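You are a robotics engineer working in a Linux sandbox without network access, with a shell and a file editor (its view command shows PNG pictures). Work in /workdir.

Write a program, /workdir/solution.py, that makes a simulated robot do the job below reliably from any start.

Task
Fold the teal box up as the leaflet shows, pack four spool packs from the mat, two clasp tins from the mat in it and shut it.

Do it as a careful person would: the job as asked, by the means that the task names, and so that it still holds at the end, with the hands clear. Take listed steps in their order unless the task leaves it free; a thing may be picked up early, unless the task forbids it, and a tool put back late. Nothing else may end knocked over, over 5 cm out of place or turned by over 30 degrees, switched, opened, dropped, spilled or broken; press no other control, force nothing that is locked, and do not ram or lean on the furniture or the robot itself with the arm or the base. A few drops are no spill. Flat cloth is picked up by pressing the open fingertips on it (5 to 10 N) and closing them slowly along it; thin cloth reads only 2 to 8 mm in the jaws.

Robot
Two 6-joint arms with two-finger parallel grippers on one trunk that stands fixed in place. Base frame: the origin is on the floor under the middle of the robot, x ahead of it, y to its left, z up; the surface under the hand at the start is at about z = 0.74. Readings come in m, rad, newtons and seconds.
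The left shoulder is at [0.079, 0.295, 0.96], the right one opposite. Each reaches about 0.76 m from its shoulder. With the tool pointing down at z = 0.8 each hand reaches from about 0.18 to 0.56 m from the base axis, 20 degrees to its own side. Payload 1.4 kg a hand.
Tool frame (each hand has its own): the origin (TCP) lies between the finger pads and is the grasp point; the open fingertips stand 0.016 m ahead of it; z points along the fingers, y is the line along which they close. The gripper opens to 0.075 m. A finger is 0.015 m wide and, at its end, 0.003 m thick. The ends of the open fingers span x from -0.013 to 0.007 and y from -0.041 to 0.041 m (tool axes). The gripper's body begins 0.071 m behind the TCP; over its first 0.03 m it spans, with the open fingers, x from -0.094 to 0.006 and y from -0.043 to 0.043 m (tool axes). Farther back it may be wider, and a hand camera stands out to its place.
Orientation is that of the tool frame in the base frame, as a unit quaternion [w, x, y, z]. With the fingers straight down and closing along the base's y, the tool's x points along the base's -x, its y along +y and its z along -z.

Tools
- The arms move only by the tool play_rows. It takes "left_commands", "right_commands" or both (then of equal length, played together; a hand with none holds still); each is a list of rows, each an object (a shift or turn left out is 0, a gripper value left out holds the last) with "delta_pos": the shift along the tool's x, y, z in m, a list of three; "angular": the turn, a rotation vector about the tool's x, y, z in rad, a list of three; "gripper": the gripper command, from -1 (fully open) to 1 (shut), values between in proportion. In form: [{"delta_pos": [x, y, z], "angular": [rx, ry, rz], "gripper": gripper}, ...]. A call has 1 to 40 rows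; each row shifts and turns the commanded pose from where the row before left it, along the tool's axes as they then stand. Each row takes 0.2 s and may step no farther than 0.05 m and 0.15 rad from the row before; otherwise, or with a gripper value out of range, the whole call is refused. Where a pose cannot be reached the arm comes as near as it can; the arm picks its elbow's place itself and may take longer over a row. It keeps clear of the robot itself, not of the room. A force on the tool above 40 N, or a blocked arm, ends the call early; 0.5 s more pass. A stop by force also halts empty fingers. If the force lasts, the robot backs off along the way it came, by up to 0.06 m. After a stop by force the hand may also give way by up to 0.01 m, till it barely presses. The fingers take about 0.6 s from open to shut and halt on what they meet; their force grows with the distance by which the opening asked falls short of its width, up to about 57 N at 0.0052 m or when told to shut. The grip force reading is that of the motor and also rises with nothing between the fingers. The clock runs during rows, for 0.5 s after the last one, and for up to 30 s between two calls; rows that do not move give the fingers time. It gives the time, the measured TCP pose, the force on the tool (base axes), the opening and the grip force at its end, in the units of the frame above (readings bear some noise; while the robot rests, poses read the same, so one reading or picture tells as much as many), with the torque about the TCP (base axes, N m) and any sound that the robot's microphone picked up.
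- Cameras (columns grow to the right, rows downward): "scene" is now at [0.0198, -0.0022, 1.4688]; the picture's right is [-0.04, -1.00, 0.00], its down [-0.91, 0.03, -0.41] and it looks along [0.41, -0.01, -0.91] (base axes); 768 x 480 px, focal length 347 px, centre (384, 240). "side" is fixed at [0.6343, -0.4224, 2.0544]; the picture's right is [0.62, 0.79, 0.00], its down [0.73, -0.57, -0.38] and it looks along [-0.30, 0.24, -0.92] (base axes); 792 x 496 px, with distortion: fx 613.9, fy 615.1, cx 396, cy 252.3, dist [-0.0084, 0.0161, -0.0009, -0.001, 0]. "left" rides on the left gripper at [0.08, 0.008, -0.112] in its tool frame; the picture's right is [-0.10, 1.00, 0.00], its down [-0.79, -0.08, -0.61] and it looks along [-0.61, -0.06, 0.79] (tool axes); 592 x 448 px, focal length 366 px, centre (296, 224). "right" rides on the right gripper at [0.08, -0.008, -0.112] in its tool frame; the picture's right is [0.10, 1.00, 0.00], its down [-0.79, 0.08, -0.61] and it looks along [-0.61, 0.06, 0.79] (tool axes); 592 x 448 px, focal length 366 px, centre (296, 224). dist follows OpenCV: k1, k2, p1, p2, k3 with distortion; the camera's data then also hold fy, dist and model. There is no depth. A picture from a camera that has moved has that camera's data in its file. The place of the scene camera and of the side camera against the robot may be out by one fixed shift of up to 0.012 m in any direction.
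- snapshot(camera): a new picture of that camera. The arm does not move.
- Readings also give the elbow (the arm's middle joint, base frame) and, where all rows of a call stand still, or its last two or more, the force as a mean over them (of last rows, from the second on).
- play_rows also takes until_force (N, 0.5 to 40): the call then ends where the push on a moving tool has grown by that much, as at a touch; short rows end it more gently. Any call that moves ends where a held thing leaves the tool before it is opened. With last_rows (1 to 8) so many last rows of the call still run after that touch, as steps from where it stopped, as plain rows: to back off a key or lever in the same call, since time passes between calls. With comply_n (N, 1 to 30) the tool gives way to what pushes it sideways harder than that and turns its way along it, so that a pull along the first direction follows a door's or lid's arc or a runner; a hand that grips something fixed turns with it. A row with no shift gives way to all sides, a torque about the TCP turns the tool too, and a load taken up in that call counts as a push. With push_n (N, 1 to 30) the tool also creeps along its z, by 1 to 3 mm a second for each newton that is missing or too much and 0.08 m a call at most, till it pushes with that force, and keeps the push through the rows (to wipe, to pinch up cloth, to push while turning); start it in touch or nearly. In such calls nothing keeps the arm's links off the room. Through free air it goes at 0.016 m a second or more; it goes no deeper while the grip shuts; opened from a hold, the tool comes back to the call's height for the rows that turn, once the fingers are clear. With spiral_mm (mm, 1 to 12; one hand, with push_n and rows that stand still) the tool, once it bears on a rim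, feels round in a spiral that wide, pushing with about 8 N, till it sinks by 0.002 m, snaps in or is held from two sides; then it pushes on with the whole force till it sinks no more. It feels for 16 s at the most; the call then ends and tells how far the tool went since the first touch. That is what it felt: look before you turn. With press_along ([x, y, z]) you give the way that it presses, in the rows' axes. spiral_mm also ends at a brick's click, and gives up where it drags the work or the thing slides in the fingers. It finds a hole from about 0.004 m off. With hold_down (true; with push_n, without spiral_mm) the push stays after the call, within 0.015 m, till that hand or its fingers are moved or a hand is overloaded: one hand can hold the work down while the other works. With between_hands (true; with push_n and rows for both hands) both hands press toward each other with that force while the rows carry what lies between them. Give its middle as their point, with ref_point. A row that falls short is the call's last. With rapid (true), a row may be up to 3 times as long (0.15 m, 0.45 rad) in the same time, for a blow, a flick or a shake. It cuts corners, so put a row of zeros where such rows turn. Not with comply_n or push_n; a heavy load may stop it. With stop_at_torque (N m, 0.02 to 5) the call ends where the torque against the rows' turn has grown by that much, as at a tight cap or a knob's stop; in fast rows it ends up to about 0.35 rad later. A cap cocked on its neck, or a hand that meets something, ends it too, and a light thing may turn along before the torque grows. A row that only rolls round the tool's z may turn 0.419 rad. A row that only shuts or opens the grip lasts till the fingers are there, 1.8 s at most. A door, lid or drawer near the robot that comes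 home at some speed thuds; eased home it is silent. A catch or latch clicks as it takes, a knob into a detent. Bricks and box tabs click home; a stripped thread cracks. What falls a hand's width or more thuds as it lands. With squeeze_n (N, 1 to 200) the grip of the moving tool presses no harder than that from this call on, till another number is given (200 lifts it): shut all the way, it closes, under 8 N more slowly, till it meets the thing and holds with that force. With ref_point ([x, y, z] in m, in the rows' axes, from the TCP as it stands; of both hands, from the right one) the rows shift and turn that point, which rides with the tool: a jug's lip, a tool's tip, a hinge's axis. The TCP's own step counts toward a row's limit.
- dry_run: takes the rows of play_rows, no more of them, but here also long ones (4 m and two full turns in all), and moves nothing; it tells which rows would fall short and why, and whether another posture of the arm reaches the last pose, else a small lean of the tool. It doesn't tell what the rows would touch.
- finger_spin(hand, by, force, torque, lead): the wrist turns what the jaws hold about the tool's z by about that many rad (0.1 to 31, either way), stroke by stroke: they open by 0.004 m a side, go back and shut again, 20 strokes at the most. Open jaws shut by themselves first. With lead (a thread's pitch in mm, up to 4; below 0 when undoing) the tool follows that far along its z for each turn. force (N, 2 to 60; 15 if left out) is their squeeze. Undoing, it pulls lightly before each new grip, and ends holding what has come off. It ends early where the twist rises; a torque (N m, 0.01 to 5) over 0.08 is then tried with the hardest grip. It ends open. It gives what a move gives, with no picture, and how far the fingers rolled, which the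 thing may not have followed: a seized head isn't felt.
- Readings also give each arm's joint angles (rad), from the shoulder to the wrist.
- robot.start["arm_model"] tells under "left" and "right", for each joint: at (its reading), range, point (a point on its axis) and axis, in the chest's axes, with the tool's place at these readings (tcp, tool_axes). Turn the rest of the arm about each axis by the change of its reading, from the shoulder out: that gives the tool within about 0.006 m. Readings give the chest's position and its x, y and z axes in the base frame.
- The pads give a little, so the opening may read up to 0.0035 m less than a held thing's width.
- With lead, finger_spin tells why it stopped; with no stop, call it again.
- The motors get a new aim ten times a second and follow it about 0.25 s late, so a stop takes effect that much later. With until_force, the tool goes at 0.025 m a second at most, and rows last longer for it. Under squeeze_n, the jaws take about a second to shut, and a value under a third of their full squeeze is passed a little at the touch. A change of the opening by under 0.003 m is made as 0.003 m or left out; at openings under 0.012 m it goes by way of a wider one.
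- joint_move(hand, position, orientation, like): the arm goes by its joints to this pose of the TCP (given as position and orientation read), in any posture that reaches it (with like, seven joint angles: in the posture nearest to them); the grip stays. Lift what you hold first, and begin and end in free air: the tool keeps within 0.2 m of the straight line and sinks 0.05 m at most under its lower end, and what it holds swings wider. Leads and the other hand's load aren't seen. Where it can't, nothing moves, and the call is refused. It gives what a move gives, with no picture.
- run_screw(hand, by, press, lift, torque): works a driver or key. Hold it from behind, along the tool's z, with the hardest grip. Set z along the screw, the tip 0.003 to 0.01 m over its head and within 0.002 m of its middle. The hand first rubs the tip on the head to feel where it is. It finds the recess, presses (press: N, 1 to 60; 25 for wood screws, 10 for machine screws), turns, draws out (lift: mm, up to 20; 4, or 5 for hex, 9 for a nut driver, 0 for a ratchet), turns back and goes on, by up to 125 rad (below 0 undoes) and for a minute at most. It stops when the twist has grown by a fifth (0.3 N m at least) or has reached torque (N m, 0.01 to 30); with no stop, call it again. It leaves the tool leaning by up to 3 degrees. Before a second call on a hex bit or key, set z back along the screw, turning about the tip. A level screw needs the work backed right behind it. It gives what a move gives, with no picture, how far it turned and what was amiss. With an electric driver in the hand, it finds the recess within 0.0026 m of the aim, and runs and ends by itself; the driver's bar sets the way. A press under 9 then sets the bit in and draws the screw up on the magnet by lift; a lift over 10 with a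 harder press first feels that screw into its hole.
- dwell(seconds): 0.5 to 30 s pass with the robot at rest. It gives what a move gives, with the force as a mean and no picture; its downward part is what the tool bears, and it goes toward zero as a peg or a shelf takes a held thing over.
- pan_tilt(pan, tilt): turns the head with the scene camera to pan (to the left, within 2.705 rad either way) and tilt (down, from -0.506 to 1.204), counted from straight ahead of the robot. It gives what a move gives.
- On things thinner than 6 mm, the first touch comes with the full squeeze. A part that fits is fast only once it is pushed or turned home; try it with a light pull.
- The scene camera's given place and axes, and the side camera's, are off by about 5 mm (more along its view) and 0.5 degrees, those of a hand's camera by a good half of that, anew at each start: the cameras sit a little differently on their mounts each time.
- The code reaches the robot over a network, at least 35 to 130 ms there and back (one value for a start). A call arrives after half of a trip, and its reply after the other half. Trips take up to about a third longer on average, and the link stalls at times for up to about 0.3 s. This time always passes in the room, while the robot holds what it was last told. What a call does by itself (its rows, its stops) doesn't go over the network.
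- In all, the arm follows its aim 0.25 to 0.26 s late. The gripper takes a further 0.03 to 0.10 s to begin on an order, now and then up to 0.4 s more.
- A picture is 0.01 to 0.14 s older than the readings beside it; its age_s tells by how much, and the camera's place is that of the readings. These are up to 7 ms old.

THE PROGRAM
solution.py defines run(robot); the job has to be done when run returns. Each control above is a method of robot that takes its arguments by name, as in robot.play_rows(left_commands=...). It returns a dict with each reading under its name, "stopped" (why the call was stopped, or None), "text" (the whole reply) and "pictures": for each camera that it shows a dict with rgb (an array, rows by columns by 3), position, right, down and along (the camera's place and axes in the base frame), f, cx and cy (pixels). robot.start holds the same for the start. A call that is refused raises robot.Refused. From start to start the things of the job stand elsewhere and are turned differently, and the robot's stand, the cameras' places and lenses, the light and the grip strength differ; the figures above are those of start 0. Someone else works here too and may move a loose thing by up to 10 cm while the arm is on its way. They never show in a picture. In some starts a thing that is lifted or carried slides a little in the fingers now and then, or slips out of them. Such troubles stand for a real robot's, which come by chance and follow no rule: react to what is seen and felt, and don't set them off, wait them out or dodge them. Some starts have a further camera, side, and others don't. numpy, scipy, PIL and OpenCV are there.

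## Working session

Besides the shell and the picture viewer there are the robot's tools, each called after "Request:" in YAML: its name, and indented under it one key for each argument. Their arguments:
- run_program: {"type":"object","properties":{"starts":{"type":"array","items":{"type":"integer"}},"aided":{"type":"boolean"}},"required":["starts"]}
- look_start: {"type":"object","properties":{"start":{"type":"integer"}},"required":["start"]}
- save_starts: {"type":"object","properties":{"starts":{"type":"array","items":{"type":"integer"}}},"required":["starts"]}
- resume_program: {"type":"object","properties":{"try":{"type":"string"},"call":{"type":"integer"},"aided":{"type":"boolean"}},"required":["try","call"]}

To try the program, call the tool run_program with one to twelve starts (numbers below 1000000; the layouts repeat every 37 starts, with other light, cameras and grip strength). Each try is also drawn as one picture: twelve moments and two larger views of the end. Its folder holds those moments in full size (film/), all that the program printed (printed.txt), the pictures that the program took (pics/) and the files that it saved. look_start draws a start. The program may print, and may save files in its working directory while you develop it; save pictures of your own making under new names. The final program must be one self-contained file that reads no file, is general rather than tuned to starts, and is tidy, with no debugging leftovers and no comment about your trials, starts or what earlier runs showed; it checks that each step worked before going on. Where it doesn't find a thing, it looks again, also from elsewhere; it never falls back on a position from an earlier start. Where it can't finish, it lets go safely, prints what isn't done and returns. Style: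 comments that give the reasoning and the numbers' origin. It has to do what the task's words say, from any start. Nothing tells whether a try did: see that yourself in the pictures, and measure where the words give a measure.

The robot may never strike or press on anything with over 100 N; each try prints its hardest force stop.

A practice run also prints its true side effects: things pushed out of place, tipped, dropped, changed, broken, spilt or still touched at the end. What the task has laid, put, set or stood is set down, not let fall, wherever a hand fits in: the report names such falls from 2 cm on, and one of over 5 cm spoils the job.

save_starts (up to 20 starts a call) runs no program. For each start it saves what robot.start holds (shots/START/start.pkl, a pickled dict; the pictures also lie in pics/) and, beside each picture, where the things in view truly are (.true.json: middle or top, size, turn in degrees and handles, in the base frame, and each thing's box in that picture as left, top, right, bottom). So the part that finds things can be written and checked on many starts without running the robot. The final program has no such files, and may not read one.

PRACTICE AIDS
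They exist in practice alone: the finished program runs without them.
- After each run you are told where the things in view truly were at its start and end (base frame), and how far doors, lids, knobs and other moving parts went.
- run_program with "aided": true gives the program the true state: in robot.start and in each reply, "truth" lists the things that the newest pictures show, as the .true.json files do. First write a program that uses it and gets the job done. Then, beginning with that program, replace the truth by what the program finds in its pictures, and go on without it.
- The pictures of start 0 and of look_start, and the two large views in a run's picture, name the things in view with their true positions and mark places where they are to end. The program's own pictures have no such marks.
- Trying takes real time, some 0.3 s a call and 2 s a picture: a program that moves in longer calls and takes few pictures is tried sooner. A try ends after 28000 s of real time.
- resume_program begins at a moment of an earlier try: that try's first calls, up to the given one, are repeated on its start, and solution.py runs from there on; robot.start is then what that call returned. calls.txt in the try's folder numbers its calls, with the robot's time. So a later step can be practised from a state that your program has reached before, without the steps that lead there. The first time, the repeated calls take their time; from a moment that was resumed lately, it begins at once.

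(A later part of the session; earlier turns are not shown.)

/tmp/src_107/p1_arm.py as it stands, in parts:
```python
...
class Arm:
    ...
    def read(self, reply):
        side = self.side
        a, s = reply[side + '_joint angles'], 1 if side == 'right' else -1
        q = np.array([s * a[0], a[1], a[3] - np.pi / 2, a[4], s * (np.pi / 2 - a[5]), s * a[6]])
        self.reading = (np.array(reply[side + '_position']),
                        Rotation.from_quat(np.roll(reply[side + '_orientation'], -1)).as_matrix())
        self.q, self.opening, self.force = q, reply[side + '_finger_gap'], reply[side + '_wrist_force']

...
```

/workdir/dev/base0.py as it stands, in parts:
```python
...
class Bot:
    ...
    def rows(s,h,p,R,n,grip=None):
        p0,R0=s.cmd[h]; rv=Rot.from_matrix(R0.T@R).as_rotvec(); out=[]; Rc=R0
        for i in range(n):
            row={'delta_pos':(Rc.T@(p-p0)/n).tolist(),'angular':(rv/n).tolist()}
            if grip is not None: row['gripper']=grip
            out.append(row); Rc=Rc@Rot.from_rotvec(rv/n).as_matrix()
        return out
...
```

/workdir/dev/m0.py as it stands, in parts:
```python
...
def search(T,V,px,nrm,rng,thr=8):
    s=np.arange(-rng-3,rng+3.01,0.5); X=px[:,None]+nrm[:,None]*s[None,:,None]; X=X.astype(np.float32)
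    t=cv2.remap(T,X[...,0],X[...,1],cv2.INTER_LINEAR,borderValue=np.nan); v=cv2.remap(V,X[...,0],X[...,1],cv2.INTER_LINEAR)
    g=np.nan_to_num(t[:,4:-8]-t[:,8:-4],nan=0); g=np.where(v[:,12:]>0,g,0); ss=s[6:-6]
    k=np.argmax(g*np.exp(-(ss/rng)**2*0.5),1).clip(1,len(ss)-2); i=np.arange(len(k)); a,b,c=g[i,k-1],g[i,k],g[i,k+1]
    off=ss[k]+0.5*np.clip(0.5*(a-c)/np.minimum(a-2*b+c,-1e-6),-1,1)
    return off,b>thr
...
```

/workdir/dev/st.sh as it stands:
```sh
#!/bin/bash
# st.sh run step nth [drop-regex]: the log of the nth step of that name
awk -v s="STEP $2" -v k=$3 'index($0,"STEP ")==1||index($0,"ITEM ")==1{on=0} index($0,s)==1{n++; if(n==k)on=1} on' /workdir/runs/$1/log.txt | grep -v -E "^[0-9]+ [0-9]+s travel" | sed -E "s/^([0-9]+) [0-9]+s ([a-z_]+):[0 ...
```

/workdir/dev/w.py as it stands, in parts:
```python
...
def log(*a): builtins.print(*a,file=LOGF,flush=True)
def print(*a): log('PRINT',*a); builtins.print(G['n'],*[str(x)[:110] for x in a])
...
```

```bash
cd /workdir && cat > /tmp/t8.py <<'E'
import re,glob,sys
for f in sorted(glob.glob(f'/workdir/runs/{sys.argv[1]}_*/log.txt')):
    L=open(f).read().split('\n'); on=None; rows=[]
    def flush():
        if not rows: return
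        g=lambda l,k:int((re.search(r' %s=(-?\d+)'%k,l) or [0,0])[1])
        r=[l for l in rows if 'LOOK' not in l and g(l,'FW')>84]
        if not r: return
        hot=max(r,key=lambda l:g(l,'wt')+g(l,'iw')) if on[1]=='front' else min(r,key=lambda l:abs(g(l,'wt')+g(l,'iw')-110))
        first=rows[0]
        print(f.split('/')[-2][4:],on[1],on[5],'before',[g(first,k) for k in('fW','nW','ffe','nfe')],'at',[g(hot,k) for k in('fW','nW','ffe','nfe')],'wt',g(hot,'wt'),'iw',g(hot,'iw'),'max',max(g(l,'wt') for l in r))
    n=0
    for l in L:
        if l.startswith(('STEP','ITEM')):
            flush(); rows=[]; on=l.split() if l.startswith(('STEP front wall','STEP inner wall')) else None
            if on: n+=1
            if n>4: break
        elif on and ' wt=' in l: rows.append(l)
E
python3 /tmp/t8.py 107; python3 /tmp/t8.py 106 | grep front
```

```text
start0 front l-1,20/r-1,24 before [87, 88, 90, 90] at [87, 92, 89, 90] wt 87 iw 31 max 87
start0 inner l-1,20/r-1,24 before [87, 88, 89, 90] at [87, 92, 91, 90] wt 74 iw 44 max 98
start38 front l-1,20/r-1,12 before [87, 88, 90, 90] at [90, 91, 91, 90] wt 97 iw 23 max 97
start38 inner l-1,30/r-1,24 before [87, 88, 89, 90] at [87, 92, 92, 91] wt 69 iw 20 max 98
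start39 front l-1,20/r-1,12 before [87, 88, 90, 91] at [87, 92, 90, 91] wt 48 iw 6 max 51
start39 front l-1,20/r-1,12 before [87, 88, 90, 91] at [86, 92, 91, 91] wt 42 iw 4 max 46
start39 front l-1,20/r-1,12 before [86, 88, 90, 91] at [86, 92, 91, 90] wt 42 iw 4 max 46
start39 front l-1,20/r-1,24 before [86, 88, 90, 90] at [86, 91, 94, 93] wt 98 iw 12 max 98
start41 front l-1,20/r-1,24 before [90, 89, 90, 90] at [90, 91, 90, 90] wt 98 iw 14 max 98
start41 inner l-1,20/r-1,24 before [90, 89, 89, 90] at [90, 90, 90, 90] wt 98 iw 14 max 99
start42 front l-1,8/r-1,12 before [86, 88, 90, 90] at [86, 92, 90, 90] wt 48 iw 6 max 49
start42 front l-1,8/r-1,12 before [86, 88, 90, 90] at [86, 92, 92, 90] wt 42 iw 4 max 45
start42 front l-1,20/r-1,33 before [86, 88, 90, 90] at [86, 91, 94, 94] wt 98 iw 12 max 98
start42 inner l-1,20/r-1,24 before [86, 88, 89, 91] at [86, 92, 93, 90] wt 71 iw 18 max 98
start45 front l-1,20/r-1,24 before [87, 86, 90, 90] at [87, 92, 92, 90] wt 74 iw 45 max 74
start45 inner l-1,20/r-1,24 before [87, 86, 90, 90] at [87, 91, 93, 91] wt 65 iw 32 max 97
start48 front l-1,20/r-1,24 before [86, 88, 90, 90] at [86, 91, 93, 90] wt 97 iw 15 max 97
start48 inner l-1,30/r-1,24 before [87, 88, 89, 90] at [86, 92, 93, 91] wt 71 iw 14 max 98
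start49 front l-1,20/r-1,33 before [87, 88, 90, 90] at [87, 92, 92, 90] wt 74 iw 45 max 74
start49 inner l-1,30/r-1,24 before [87, 88, 90, 90] at [87, 92, 93, 90] wt 65 iw 33 max 75
start49 inner l-1,30/r-1,24 before [87, 88, 89, 89] at [87, 92, 91, 90] wt 43 iw 66 max 68
start49 inner l-1,30/r-1,24 before [87, 88, 89, 89] at [87, 92, 89, 90] wt 43 iw 66 max 70
start53 front l-1,20/r-1,12 before [86, 86, 89, 90] at [86, 92, 91, 90] wt 41 iw 5 max 43
start53 front l-1,20/r-1,12 before [86, 86, 90, 90] at [86, 88, 92, 90] wt 43 iw 5 max 45
start53 front l-1,20/r-1,24 before [86, 86, 89, 90] at [86, 91, 94, 94] wt 98 iw 12 max 98
start53 inner l-1,20/r-1,24 before [87, 86, 90, 90] at [86, 91, 93, 91] wt 99 iw 15 max 99
start54 front l-1,20/r-1,24 before [86, 86, 90, 90] at [86, 92, 93, 90] wt 71 iw 47 max 72
start54 inner l-1,20/r-1,24 before [86, 86, 90, 90] at [86, 92, 94, 90] wt 65 iw 36 max 78
start54 inner l-1,20/r-1,24 before [86, 86, 89, 89] at [86, 92, 91, 90] wt 44 iw 64 max 72
start54 inner l-1,20/r-1,24 before [86, 86, 88, 88] at [86, 92, 91, 90] wt 44 iw 65 max 71
start56 front l-1,20/r-1,24 before [87, 88, 88, 90] at [87, 90, 95, 90] wt 98 iw 12 max 98
start56 inner l-1,20/r-1,24 before [87, 88, 89, 90] at [87, 91, 92, 91] wt 99 iw 13 max 99
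start61 inner l-1,20/r-1,24 before [86, 81, 89, 90] at [86, 92, 94, 90] wt 69 iw 23 max 98
start61 inner l-1,20/r-1,24 before [87, 85, 88, 86] at [86, 92, 90, 90] wt 52 iw 60 max 77
start0 front l-1,20/r-1,24 before [87, 88, 90, 90] at [86, 92, 94, 90] wt 69 iw 10 max 69
start0 front l-1,20/r-1,24 before [87, 88, 90, 90] at [87, 92, 90, 90] wt 66 iw 7 max 66
start0 front l-1,20/r-1,24 before [87, 88, 90, 90] at [86, 92, 90, 90] wt 66 iw 6 max 66
start0 front l-1,20/r-1,24 before [86, 88, 90, 90] at [86, 92, 90, 90] wt 64 iw 7 max 64
start40 front l-1,20/r-1,12 before [87, 86, 90, 90] at [87, 92, 90, 90] wt 53 iw 3 max 53
start40 front l-1,20/r-1,24 before [86, 86, 90, 90] at [86, 92, 93, 90] wt 67 iw 10 max 67
start40 front l-1,20/r-1,24 before [87, 86, 90, 90] at [87, 92, 92, 90] wt 74 iw 16 max 74
start41 front l-1,20/r-1,24 before [86, 87, 88, 90] at [86, 92, 93, 90] wt 72 iw 16 max 72
start41 front l-1,20/r-1,24 before [87, 86, 88, 90] at [87, 92, 90, 90] wt 70 iw 9 max 70
start41 front l-1,20/r-1,24 before [86, 86, 88, 90] at [86, 92, 91, 90] wt 69 iw 9 max 69
start41 front l-1,20/r-1,24 before [86, 87, 88, 90] at [86, 92, 89, 90] wt 70 iw 9 max 70
start43 front l-1,20/r-1,12 before [86, 87, 90, 90] at [86, 92, 91, 90] wt 80 iw 22 max 81
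start57 front l-1,20/r-1,24 before [86, 88, 90, 91] at [86, 92, 93, 91] wt 60 iw 19 max 60
start57 front l-1,20/r-1,24 before [86, 88, 90, 91] at [86, 92, 93, 91] wt 64 iw 18 max 64
start57 front l-1,20/r-1,24 before [87, 88, 90, 91] at [87, 92, 92, 91] wt 73 iw 19 max 73
start57 front l-1,20/r-1,24 before [87, 88, 90, 90] at [87, 92, 90, 90] wt 62 iw 14 max 62
start59 front l-1,20/r-1,24 before [87, 92, 89, 90] at [87, 92, 90, 90] wt 16 iw 67 max 16
start59 front l-1,20/r-1,24 before [87, 88, 90, 90] at [87, 92, 89, 90] wt 13 iw 65 max 13
start59 front l-1,20/r-1,24 before [87, 88, 90, 90] at [87, 92, 89, 90] wt 13 iw 67 max 13
start59 front l-1,20/r-1,24 before [87, 88, 89, 90] at [87, 92, 90, 90] wt 13 iw 64 max 13
start63 front l-1,20/r-1,12 before [86, 87, 90, 90] at [86, 92, 92, 90] wt 82 iw 15 max 82
start9 front l-1,20/r-1,24 before [86, 87, 90, 90] at [86, 92, 93, 90] wt 60 iw 10 max 60
start9 front l-1,20/r-1,24 before [86, 87, 90, 90] at [86, 92, 93, 90] wt 66 iw 9 max 66
start9 front l-1,20/r-1,24 before [87, 87, 90, 90] at [87, 92, 93, 90] wt 63 iw 7 max 63
start9 front l-1,20/r-1,24 before [87, 87, 90, 90] at [87, 92, 93, 90] wt 66 iw 9 max 66
```

```bash
cd /workdir && for r in 0 38 39 41 42 45 48 49 53 54 56 61; do grep -E " brace:" runs/107_start$r/log.txt | awk 'NR%3==0' | head -3 | sed -E "s/^([0-9]+) [0-9]+s brace:[0-9]+<stroke:[0-9]+ /$r \1 /; s/\[.*\]//; s/ (ffe|nfe|fbe|nbe|FW|wt|iw)=[0-9-]+//g"; done; W=200 dev/st.sh 107_start61 "inner wall" 1 "fbe|nbe" | cut -c1-140
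```

```text
0 300 R(-77 -34 7) e(-4 1 7) g51.4/14 F(-8 -1 22)  fW=87 nW=92
0 335 R(-78 -34 7) e(-4 1 6) g49.8/12 F(-7 1 23)  fW=87 nW=92
38 311 R(-75 -35 6) e(-3 0 5) g50.8/1 F(-5 -0 20)  fW=87 nW=92
38 346 R(-76 -34 7) e(-2 1 7) g48.2/0 F(-6 1 21)  fW=87 nW=92
39 294 R(-76 -34 6) e(-3 1 5) g48.9/2 F(-4 0 22)  fW=87 nW=92
39 320 R(-76 -34 5) e(-3 1 5) g48.4/0 F(-4 0 20)  fW=86 nW=92
39 343 R(-77 -35 5) e(-2 0 5) g47.5/1 F(-6 1 21)  fW=86 nW=92
41 356 R(-77 -36 1) e(-5 -1 1) g49.9/0 F(-5 0 19)  fW=90 nW=90
41 390 R(-77 -36 3) e(-4 -1 2) g49.5/0 F(-4 -0 19)  fW=90 nW=90
41 425 R(-77 -35 3) e(-3 -0 2) g48.2/0 F(-4 -2 19)  fW=90 nW=90
42 282 R(-76 -33 5) e(-3 2 5) g51.5/3 F(-6 -0 21)  fW=86 nW=92
42 308 R(-76 -33 5) e(-3 2 5) g50.4/2 F(-5 0 19)  fW=86 nW=92
42 340 R(-76 -32 8) e(-2 3 7) g49.0/0 F(-5 0 23)  fW=86 nW=91
45 313 R(-77 -35 4) e(-5 -0 3) g52.3/3 F(-7 0 19)  fW=87 nW=92
45 348 lag63/19 R(-77 -31 4) e(-4 4 4) g50.4/0 F(-6 0 18)  fW=87 nW=91
48 456 R(-77 -33 6) e(-3 2 6) g48.3/0 F(-6 -0 22)  fW=86 nW=91
48 482 R(-77 -33 7) e(-3 2 6) g47.0/0 F(-7 -0 22)  fW=86 nW=91
48 516 R(-78 -35 6) e(-3 0 6) g46.2/2 F(-6 2 23)  fW=86 nW=92
49 331 R(-76 -33 8) e(-3 2 7) g50.4/10 F(-9 -0 21)  fW=87 nW=92
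49 366 R(-77 -34 7) e(-4 1 6) g51.0/9 F(-8 0 20)  fW=87 nW=92
49 406 R(-77 -35 7) e(-4 -0 6) g50.4/8 F(-8 0 22)  fW=87 nW=92
53 309 R(-75 -33 4) e(-3 2 3) g51.0/1 F(-7 1 18)  fW=86 nW=92
53 335 R(-76 -34 4) e(-4 1 3) g52.5/3 F(-7 -0 18)  fW=86 nW=92
53 367 R(-76 -33 5) e(-4 2 4) g51.2/0 F(-6 -0 18)  fW=86 nW=91
54 292 R(-77 -32 5) e(-4 3 5) g52.6/9 F(-9 0 20)  fW=86 nW=92
54 327 R(-76 -32 6) e(-3 3 6) g52.4/5 F(-8 0 19)  fW=86 nW=92
54 367 R(-76 -32 6) e(-4 3 5) g53.0/8 F(-8 0 19)  fW=86 nW=92
56 320 R(-76 -34 6) e(-2 1 6) g49.0/0 F(-5 -1 20)  fW=87 nW=91
56 346 R(-75 -33 6) e(-2 2 6) g49.7/0 F(-6 -1 21)  fW=87 nW=90
56 379 R(-75 -34 6) e(-2 1 6) g48.5/0 F(-5 1 20)  fW=87 nW=91
61 331 R(-76 -36 3) e(-4 -1 3) g52.4/6 F(-7 -1 20)  fW=86 nW=92
61 366 R(-77 -35 4) e(-3 0 4) g48.6/2 F(-6 1 22)  fW=86 nW=92
61 404 R(-76 -35 4) e(-4 0 3) g51.7/3 F(-6 2 24)  fW=86 nW=92
STEP inner wall m=2.17 s=1.15 l-1,20/r-1,24 FW=90 wt=83 iw=97
364 brace R(-88 -35 10) e(-4 -0 -1) g74.9/0 F(0 -1 4) [379 -166 -1] fW=86 nW=81 ffe=89 nfe=90 FW=46 wt=48 iw=10
365 brace R(-87 -34 5) e(-2 1 4) g74.9/0 F(-4 -0 21) [380 -166 -1] fW=86 nW=81 ffe=89 nfe=90 FW=46 wt=48 iw=10
366 brace R(-77 -35 4) e(-3 0 4) g48.6/2 F(-6 1 22) [377 -166 -1] fW=86 nW=92 ffe=89 nfe=90 FW=45 wt=48 iw=10
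369 L(-2 92 52) e(-2 2 -0) g74.9/0 F(-4 4 3) [377 -166 -1] fW=86 nW=92 ffe=89 nfe=90 FW=45 wt=48 iw=10
370 L(-2 69 77) e(-2 -8 7) g74.9/0 F(-0 3 -7) [377 -166 -1] fW=86 nW=92 ffe=89 nfe=90 FW=86 wt=47 iw=10
371 L(-1 64 75) e(-1 -2 3) g74.9/0 F(-6 10 4) [377 -166 -1] fW=86 nW=92 ffe=92 nfe=90 FW=90 wt=47 iw=10
372 L(-0 72 59) e(-0 -2 4) g46.7/1 F(-0 3 5) [378 -167 -1] fW=86 nW=92 ffe=92 nfe=90 FW=90 wt=47 iw=10
373 L(-1 69 54) e(-1 -3 5) g46.7/1 F(-5 12 7) [378 -167 -1] fW=86 nW=92 ffe=93 nfe=90 FW=90 wt=55 iw=11
374 L(-1 69 44) e(-1 -2 1) g43.7/1 F(-5 8 8) [378 -167 -1] fW=86 nW=92 ffe=94 nfe=90 FW=90 wt=69 iw=23
375 L(-0 76 25) e(-0 7 -11) g41.0/1 F(-3 4 6) [378 -167 -1] fW=86 nW=91 ffe=92 nfe=90 FW=90 wt=97 iw=41
376 L(-2 72 24) e(-2 2 -7) g38.4/2 F(-4 5 5) [378 -167 -1] fW=86 nW=91 ffe=91 nfe=90 FW=89 wt=97 iw=40
377 L(-3 71 23) e(-3 -0 -3) g32.7/1 F(-6 7 5) [378 -167 -1] fW=86 nW=91 ffe=90 nfe=90 FW=89 wt=97 iw=45
378 unbrace R(-90 -83 96) e(-0 0 -1) g74.9/0 F(1 2 -5) [379 -167 -1] fW=90 nW=91 ffe=90 nfe=90 FW=89 wt=97 iw=47
379 squeeze_home L(-2 70 21) e(-2 -2 5) g29.3/2 F(-6 8 7) [379 -168 -1] fW=90 nW=91 ffe=90 nfe=90 FW=89 wt=98 iw=51
380 squeeze_home L(-2 71 16) e(-2 -1 6) g29.3/2 F(-7 10 5) [379 -168 -1] fW=90 nW=91 ffe=90 nfe=90 FW=89 wt=98 iw=54
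381 squeeze_home L(-1 71 15) e(-1 -4 4) g23.2/17 F(-7 12 5) [380 -170 -2] fW=90 nW=91 ffe=90 nfe=90 FW=89 wt=97 iw=62
382 squeeze_home L(-0 69 17) e(-0 -9 6) g19.0/24 F(6 -8 1) [380 -174 -1] fW=89 nW=89 ffe=90 nfe=90 FW=89 wt=85 iw=80
383 squeeze_home L(2 68 17) e(2 -11 6) g14.4/17 F(5 -8 1) [381 -177 -2] fW=89 nW=88 ffe=90 nfe=90 FW=89 wt=75 iw=96
384 squeeze_home L(2 69 17) e(2 -12 6) g10.3/9 F(5 -7 1) [382 -178 -1 T1] fW=89 nW=88 ffe=90 nfe=90 FW=90 wt=70 iw=108
385 squeeze_home L(-2 64 18) e(-2 -0 2) g16.0/0 F(1 1 -4) [381 -182 -1] fW=89 nW=88 ffe=90 nfe=90 FW=90 wt=70 iw=108
386 squeeze_home L(-3 70 17) e(-3 1 6) g8.7/35 F(-8 7 7) [379 -180 -1] fW=88 nW=88 ffe=90 nfe=90 FW=90 wt=71 iw=109
387 squeeze_home L(0 67 30) e(0 1 -0) g15.6/0 F(0 2 -4) [380 -180 -1] fW=88 nW=88 ffe=90 nfe=90 FW=90 wt=70 iw=109
388 squeeze_home L(-1 71 28) e(-1 1 3) g8.7/28 F(-6 5 6) [380 -179 -1] fW=88 nW=88 ffe=90 nfe=90 FW=90 wt=70 iw=110
389 squeeze_home L(1 67 16) e(1 1 -0) g16.0/0 F(-1 4 -4) [380 -179 -1] fW=88 nW=88 ffe=90 nfe=90 FW=90 wt=70 iw=109
390 squeeze_home L(-1 72 15) e(-1 1 4) g8.7/38 F(-0 -3 7) [378 -177 -1] fW=88 nW=88 ffe=90 nfe=90 FW=90 wt=70 iw=110
391 squeeze_home L(1 70 30) e(1 3 0) g15.6/0 F(0 1 -4) [378 -177 -1] fW=88 nW=88 ffe=90 nfe=90 FW=90 wt=70 iw=109
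392 squeeze_home L(-0 73 30) e(-0 1 5) g8.7/27 F(2 -4 7) [377 -177 -1] fW=88 nW=88 ffe=90 nfe=90 FW=90 wt=70 iw=110
393 squeeze_home L(1 74 103) e(1 1 1) g64.6/0 F(-1 0 -4) [378 -177 -1] fW=88 nW=85 ffe=88 nfe=86 FW=52 wt=53 iw=61
398 LOOK [388 -176 -1] fW=87 nW=83 ffe=88 nfe=85 FW=53 wt=80 iw=33 | err [1 0 -1] nW=-2 wt=27 iw=-28 
```

```bash
cd /workdir && W=200 dev/st.sh 107_start38 "inner wall" 1 "fbe|nbe|ffe|nfe" | cut -c1-190 | tail -14; W=200 dev/st.sh 107_start41 "inner wall" 1 "fbe|nbe|ffe|nfe" | cut -c1-190 | tail -12; for r in 38 39 41 61; do grep -E "STEP tabs|click|LOOK" runs/107_start$r/log.txt | grep -A3 "STEP tabs" | grep -v "^--" | sed -E 's/ (fbe|nbe|ffe|nfe|fW|nW)=[0-9-]+//g' | cut -c1-100 | grep -v "ng=\|fg="; done
```

```text
360 squeeze_home L(0 69 15) e(0 -2 4) g28.1/2 F(-6 11 6) [438 -195 -1] fW=90 nW=91 FW=89 wt=97 iw=58
361 squeeze_home L(3 62 15) e(3 -10 4) g23.1/22 F(-7 13 5) [442 -204 -1] fW=90 nW=91 FW=89 wt=96 iw=65
362 squeeze_home L(5 62 18) e(5 -14 7) g19.1/34 F(8 -10 1) [443 -206 -1] fW=90 nW=91 FW=89 wt=85 iw=80
363 squeeze_home L(6 61 17) e(6 -16 6) g14.9/27 F(8 -10 0) [443 -208 -1] fW=90 nW=91 FW=89 wt=75 iw=96
364 squeeze_home L(6 67 18) e(6 -12 7) g9.6/31 F(8 -12 2) [443 -207 0 T1] fW=90 nW=90 FW=90 wt=70 iw=109
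367 squeeze_home L(-4 70 7) e(0 1 1) g16.2/0 F(0 2 -0) [443 -205 0] fW=90 nW=90 FW=90 wt=70 iw=109
PRINT inner wall: left hand out of reach, approached as far as the arm can: row 2 (row 2: the arm would meet the other arm; short by 0.009 m and 0.017 rad)
368 back_off L(-3 69 8) e(0 -1 1) g71.3/0 F(2 -3 -0) [443 -205 0] fW=90 nW=90 FW=90 wt=70 iw=109
369 back_off L(-25 68 51) e(-1 -1 -1) g71.3/0 F(8 -11 -1) [443 -205 0] fW=90 nW=90 FW=90 wt=70 iw=109
370 back_off L(-27 70 110) e(1 1 -1) g71.3/0 F(1 1 -4) [443 -205 0] fW=90 nW=90 FW=90 wt=70 iw=109
371 back_off R(-89 -85 97) e(-0 -1 -0) g74.9/0 F(-1 -0 -1) [443 -205 0] fW=90 nW=90 FW=90 wt=70 iw=109
372 back_off R(-89 -101 143) e(-1 -0 -1) g74.9/0 F(-1 1 -4) [443 -205 0] fW=90 nW=90 FW=90 wt=70 iw=109
373 back_off R(-89 -103 202) e(-0 1 -1) g74.9/0 F(0 2 -4) [443 -205 0] fW=90 nW=90 FW=90 wt=70 iw=109
378 LOOK [449 -207 -0] fW=91 nW=89 FW=89 wt=83 iw=97 | err [1 -0 0] fW=2 nW=-2 wt=13 iw=-12 
442 squeeze_home L(-1 80 8) e(-1 -2 -3) g16.3/0 F(4 -12 -0) [390 -193 7] fW=90 nW=90 FW=89 wt=73 iw=100
443 squeeze_home L(-1 80 8) e(-1 -3 -3) g13.2/0 F(3 -9 0) [391 -196 7] fW=90 nW=90 FW=90 wt=70 iw=109
444 squeeze_home L(-1 80 9) e(-1 -6 -2) g10.1/10 F(4 -14 1) [391 -195 7] fW=90 nW=90 FW=90 wt=69 iw=109
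447 squeeze_home L(-1 78 11) e(1 0 -0) g16.1/0 F(0 1 -0) [391 -195 7] fW=90 nW=90 FW=90 wt=70 iw=109
PRINT inner wall: left hand out of reach, approached as far as the arm can: row 2 (row 2: the arm would meet the other arm; short by 0.005 m and 0.0 rad)
448 back_off L(-2 78 11) e(-1 0 0) g71.1/0 F(-0 0 -1) [391 -195 7] fW=90 nW=90 FW=90 wt=70 iw=109
449 back_off L(-16 79 55) e(-1 1 -3) g71.1/0 F(1 0 -3) [391 -195 7] fW=90 nW=90 FW=90 wt=70 iw=109
450 back_off L(-17 78 114) e(1 -0 -4) g71.1/0 F(1 -1 -3) [391 -195 7] fW=90 nW=90 FW=90 wt=70 iw=109
451 back_off R(-90 -84 97) e(-0 -0 -0) g75.0/0 F(-1 -0 -1) [391 -195 7] fW=90 nW=90 FW=90 wt=70 iw=109
452 back_off R(-92 -100 144) e(-2 1 0) g75.0/0 F(1 3 -5) [391 -195 7] fW=90 nW=90 FW=90 wt=70 iw=109
453 back_off R(-92 -104 203) e(-2 0 0) g75.0/0 F(1 2 -4) [391 -195 7] fW=90 nW=90 FW=90 wt=70 iw=109
458 LOOK [402 -196 7] fW=92 nW=87 FW=89 wt=83 iw=97 | err [2 -1 -1] fW=2 nW=-3 wt=14 iw=-12 
STEP tabs m=2.55 s=1.15 r-1,3 FW=90 wt=83 iw=97
388 LOOK [449 -207 -0] FW=89 wt=83 iw=97 | err [1 -1 0] wt=13 iw=-11 | items 6 0 ov 0.98 10s/1483s
STEP tabs m=4.96 s=0.82 r-1,10 FW=90 wt=83 iw=97
412 LOOK [449 -218 -1] FW=88 wt=83 iw=97 | err [1 -1 1] wt=4 iw=-3 | items 6 0 ov 0.98 10s/1568s
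STEP tabs m=1.63 s=0.87 r+1,-3 FW=90 wt=83 iw=97
417    ! None click, click
422 LOOK [448 -218 -1] FW=88 wt=83 iw=97 | err [1 -1 -0] wt=-8 iw=9 | items 6 0 ov 0.98 9s/1598s
STEP tabs m=2.92 s=1.10 r-1,12 FW=90 wt=83 iw=97
450 LOOK [454 -130 -1] FW=89 wt=83 iw=97 | err [1 0 0] wt=13 iw=-11 | items 6 0 ov 0.98 10s/1766s
STEP tabs m=4.00 s=0.82 r-1,10 FW=90 wt=83 iw=97
475 LOOK [458 -141 -2] FW=88 wt=83 iw=97 | err [1 -1 -1] wt=4 iw=-4 | items 6 0 ov 0.98 10s/1860s
484 LOOK [453 -190 -0] FW=88 wt=83 iw=97 | err [0 -1 -1] wt=4 iw=-3 | items 6 0 ov 0.98 11s/1899s
STEP tabs m=2.53 s=1.15 r-1,3 FW=90 wt=83 iw=97
489    ! None click, click
494 LOOK [453 -190 -0] FW=88 wt=83 iw=97 | err [1 -1 -0] wt=-9 iw=10 | items 6 0 ov 0.98 10s/1930s
STEP tabs m=4.60 s=1.15 r-1,3 FW=90 wt=83 iw=97
468 LOOK [402 -196 7] FW=90 wt=83 iw=97 | err [2 -1 -1] wt=13 iw=-11 | items 6 0 ov 0.97 11s/1828s
STEP tabs m=6.78 s=0.82 r-1,10 FW=90 wt=83 iw=97
489 LOOK [401 -204 6] FW=90 wt=83 iw=97 | err [1 -1 -0] wt=7 iw=-6 | items 6 0 ov 0.97 11s/1875s
STEP tabs m=2.30 s=0.90 r+1,-12 FW=90 wt=83 iw=97
494    ! None click, click
499 LOOK [400 -204 7] FW=90 wt=83 iw=97 | err [2 -2 -1] wt=-9 iw=10 | items 6 0 ov 0.97 8s/1905s
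STEP tabs m=4.48 s=1.15 r-1,3 FW=90 wt=83 iw=97
442    ! None click, click
447 LOOK [386 -174 -2] FW=89 wt=83 iw=97 | err [1 -0 -0] wt=-6 iw=6 | items 6 0 ov 0.98 10s/1799s
456 LOOK [310 -169 8] FW=90 wt=83 iw=97 | err [-1 -0 -0] wt=-6 iw=6 | items 6 0 ov 0.98 9s/1835s
```

```bash
cd /workdir && for r in 42 0 48 39; do echo == $r; W=200 dev/st.sh 107_start$r "inner wall" 1 "fbe|nbe|ffe|nfe|fW|nW" | grep -A20 unbrace | sed -E 's/squeeze_home //' | cut -c1-110 ; done
```

```text
== 42
385 unbrace R(-91 -87 97) e(-2 -3 0) g74.9/0 F(0 2 -4) [397 -176 -1] FW=89 wt=98 iw=48
386 L(-1 73 16) e(-1 0 1) g29.2/1 F(-6 7 5) [398 -177 -1] FW=89 wt=97 iw=56
387 L(-1 72 13) e(-1 0 3) g29.2/1 F(-8 11 4) [399 -177 -1] FW=89 wt=97 iw=58
388 L(1 68 14) e(1 -8 3) g23.4/25 F(-7 13 4) [400 -184 -1] FW=89 wt=96 iw=65
389 L(2 66 17) e(2 -12 6) g19.4/30 F(7 -9 2) [401 -186 -1] FW=89 wt=84 iw=81
390 L(3 68 17) e(3 -12 6) g14.4/20 F(8 -12 1) [401 -187 -1] FW=89 wt=73 iw=99
391    ! stopped in row 3 (left hand): the held thing left the tool; the commanded pose is now the measured on
392 L(3 71 15) e(3 -11 4) g9.4/9 F(7 -11 -0) R(-90 -85 99) e(-0 -1 2) g74.9/0 F(-1 2 -4) [401 -188 -1 T2] FW=9
393 L(4 61 28) e(4 -6 12) g16.2/0 F(-2 2 -2) [402 -196 -1] FW=90 wt=79 iw=100
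394 L(5 64 27) e(5 -7 16) g9.0/31 F(-5 3 8) [403 -195 0 T1] FW=90 wt=80 iw=100
395    ! None click, click
395 L(-3 59 29) e(-3 -1 -1) g15.8/0 F(1 0 -4) [402 -199 0] FW=90 wt=81 iw=98
396 L(-3 62 31) e(-3 -2 6) g9.0/22 F(-2 -1 7) [402 -197 0] FW=90 wt=82 iw=98
397 L(2 66 102) e(2 1 -0) g65.2/0 F(-10 13 -2) [402 -197 0] FW=90 wt=82 iw=97
402 LOOK [400 -190 -1] FW=87 wt=83 iw=97 | err [1 -2 -0] FW=-2 
STAGE crease_lid
== 0
347 unbrace R(-90 -84 96) e(-0 0 -1) g74.9/0 F(-0 1 -5) [376 -193 1] FW=89 wt=97 iw=48
348 L(-3 74 16) e(-3 1 1) g27.8/2 F(-5 7 5) [376 -193 1] FW=89 wt=97 iw=57
349 L(-1 71 13) e(-1 -1 2) g28.5/2 F(-6 11 4) [378 -195 0] FW=89 wt=97 iw=58
350 L(-0 63 14) e(-0 -12 3) g22.9/23 F(-6 13 4) [379 -205 1] FW=89 wt=93 iw=68
351 L(2 61 15) e(2 -16 4) g17.6/21 F(8 -12 2) [380 -208 0] FW=89 wt=79 iw=89
352    ! stopped in row 2 (left hand): the held thing left the tool; the commanded pose is now the measured on
353 L(2 68 14) e(2 -11 3) g12.6/0 F(4 -8 -0) R(-90 -85 97) e(-1 -1 0) g74.9/0 F(2 1 -4) [380 -207 1] FW=90 wt=
354    ! stopped in row 4 (left hand): the held thing left the tool; the commanded pose is now the measured on
355 L(0 76 10) e(0 -5 -1) g9.3/6 F(0 -5 -0) R(-90 -85 98) e(-0 -1 1) g74.9/0 F(2 -0 -4) [379 -199 1] FW=90 wt=
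356 L(2 71 19) e(2 -1 3) g16.3/0 F(-1 3 -4) [380 -203 0] FW=90 wt=79 iw=100
357 L(-1 75 18) e(-1 -1 7) g8.8/33 F(-2 -1 7) [378 -202 1] FW=90 wt=80 iw=100
358 L(4 68 30) e(4 -3 0) g15.8/0 F(3 -4 -4) [379 -204 0] FW=90 wt=80 iw=99
359    ! None click, click
359 L(-1 76 31) e(-1 0 6) g9.1/24 F(-1 -2 8) [378 -201 1] FW=90 wt=80 iw=100
360 L(4 76 104) e(4 0 2) g65.1/0 F(-0 -0 -4) [378 -201 1] FW=90 wt=80 iw=99
365 LOOK [371 -198 0] FW=88 wt=83 iw=97 | err [2 -2 -0] FW=-2 wt=3 iw=-2 
STAGE crease_lid
== 48
529 unbrace R(-92 -84 94) e(-1 0 -3) g75.0/0 F(-1 1 -5) [390 -225 -8] FW=89 wt=98 iw=52
530 L(-6 72 14) e(-6 -0 -1) g27.8/1 F(-8 7 5) [390 -225 -8] FW=89 wt=97 iw=59
531 L(-4 73 9) e(-4 1 -2) g28.0/2 F(-7 10 5) [390 -225 -8] FW=89 wt=97 iw=61
532    ! stopped in row 4 (left hand): the held thing left the tool; the commanded pose is now the measured on
533 L(1 68 12) e(1 -8 1) g20.3/21 F(-5 9 4) R(-92 -83 96) e(-1 0 -1) g75.0/0 F(-0 2 -5) [393 -233 -8 T1] FW=89
534 L(0 68 12) e(0 -11 1) g17.5/19 F(7 -9 0) [393 -234 -8] FW=89 wt=77 iw=92
535    ! stopped in row 4 (left hand): the held thing left the tool; the commanded pose is now the measured on
536 L(-0 74 10) e(-0 -7 -1) g12.0/0 F(5 -8 -2) R(-91 -84 98) e(-0 -0 1) g75.0/0 F(1 2 -4) [393 -234 -8] FW=90 
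537    ! None click, click
537 L(-1 76 9) e(-1 -6 -2) g9.2/7 F(6 -10 0) [393 -232 -8] FW=90 wt=80 iw=100
538 L(1 82 103) e(1 -1 1) g65.5/0 F(0 -0 -4) [393 -233 -8] FW=90 wt=80 iw=99
543 LOOK [381 -227 -8] FW=88 wt=83 iw=97 | err [0 -1 -0] FW=-2 wt=3 iw=-2 
STAGE crease_lid
== 39
419 unbrace R(-87 -85 96) e(-1 -2 -1) g75.0/0 F(-2 1 -4) [450 -118 -1] FW=90 wt=98 iw=49
420 L(-5 72 18) e(-5 -1 3) g27.7/2 F(-10 7 6) [450 -118 -1] FW=90 wt=98 iw=55
421 L(-2 72 13) e(-2 0 2) g28.3/2 F(-9 8 6) [451 -118 -1] FW=90 wt=98 iw=57
422 L(3 67 14) e(3 -9 3) g23.1/21 F(-8 10 4) [454 -125 -2] FW=89 wt=94 iw=67
423 L(4 67 16) e(4 -11 5) g18.2/23 F(10 -9 1) [455 -128 -2] FW=89 wt=80 iw=87
424    ! stopped in row 3 (left hand): the held thing left the tool; the commanded pose is now the measured on
425 L(4 69 15) e(4 -11 4) g11.1/10 F(6 -7 0) R(-86 -85 98) e(1 -1 1) g75.0/0 F(-0 1 -5) [454 -129 -2] FW=90 wt
426 L(3 70 15) e(3 -12 4) g10.4/22 F(9 -10 2) [455 -129 -1] FW=90 wt=70 iw=108
427 L(-1 66 17) e(-1 0 1) g16.3/0 F(1 2 -3) [453 -131 -1] FW=90 wt=70 iw=108
428 L(-2 70 17) e(-2 0 6) g8.6/33 F(-3 -2 8) [452 -131 -1] FW=90 wt=70 iw=110
429 L(4 67 32) e(4 1 2) g15.6/0 F(0 2 -3) [452 -131 -1] FW=90 wt=70 iw=109
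430 L(1 71 32) e(1 0 7) g8.8/26 F(-8 6 6) [451 -130 -1] FW=90 wt=70 iw=110
431 L(6 63 33) e(6 -4 17) g16.1/2 F(-5 6 -2) [454 -134 -1 T2] FW=89 wt=75 iw=93
432 L(6 66 26) e(6 -5 15) g8.8/27 F(-4 1 8) [454 -135 -1 T1] FW=90 wt=70 iw=110
433 L(0 62 29) e(0 1 -1) g15.9/1 F(1 1 -5) [449 -133 0 T2] FW=89 wt=74 iw=96
434 L(-2 68 20) e(-2 2 -5) g8.8/24 F(-7 3 3) [447 -132 -1] FW=90 wt=71 iw=109
435 L(0 69 94) e(0 3 -8) g65.3/0 F(0 -0 -4) [447 -132 -1] FW=90 wt=70 iw=108
440 LOOK [454 -130 -1] FW=89 wt=83 iw=97 | err [1 0 0] wt=13 iw=-12 
```

```bash
cd /workdir; ls; wc -l src/*; cat mk.sh; cat /tmp/ed.py
```

```text
dev
mk.sh
pics
runs
shots
solution.py
src
start0
view
   108 src/p0_head.py
   335 src/p1_arm.py
    96 src/p2_box.py
   243 src/p3_view.py
    93 src/p4_items.py
   319 src/p5_bench.py
   291 src/p6_plan.py
   580 src/p7_fold.py
   184 src/p8_pack.py
   169 src/p9_main.py
  2418 total
#!/bin/bash
# mk.sh ["python line"]: development build; mk.sh final: the program itself
cd /workdir
if [ "$1" = final ]; then cat src/p[0-9]*.py > solution.py; else { cat src/p[0-9]*.py dev/w.py; echo "$1"; } > solution.py; fi
(cd /tmp && python3 -c "exec(compile(open('/workdir/solution.py').read(),'s','exec'))") && wc -l solution.py
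def edit(p,*pairs):
    import glob
    p=glob.glob(f'/workdir/src/{p}*')[0] if '/' not in p else p
    s=open(p).read()
    for a,b in zip(pairs[::2],pairs[1::2]):
        assert s.count(a)==1,(p,s.count(a),a)
        s=s.replace(a,b)
    open(p,'w').write(s)
def between(p,a,b,new):
    import glob
    p=glob.glob(f'/workdir/src/{p}*')[0]
    s=open(p).read(); assert s.count(a)==1,(a,s.count(a)); i=s.index(a); j=s.index(b,i) if b else len(s)
    open(p,'w').write(s[:i]+new+s[j:])
```

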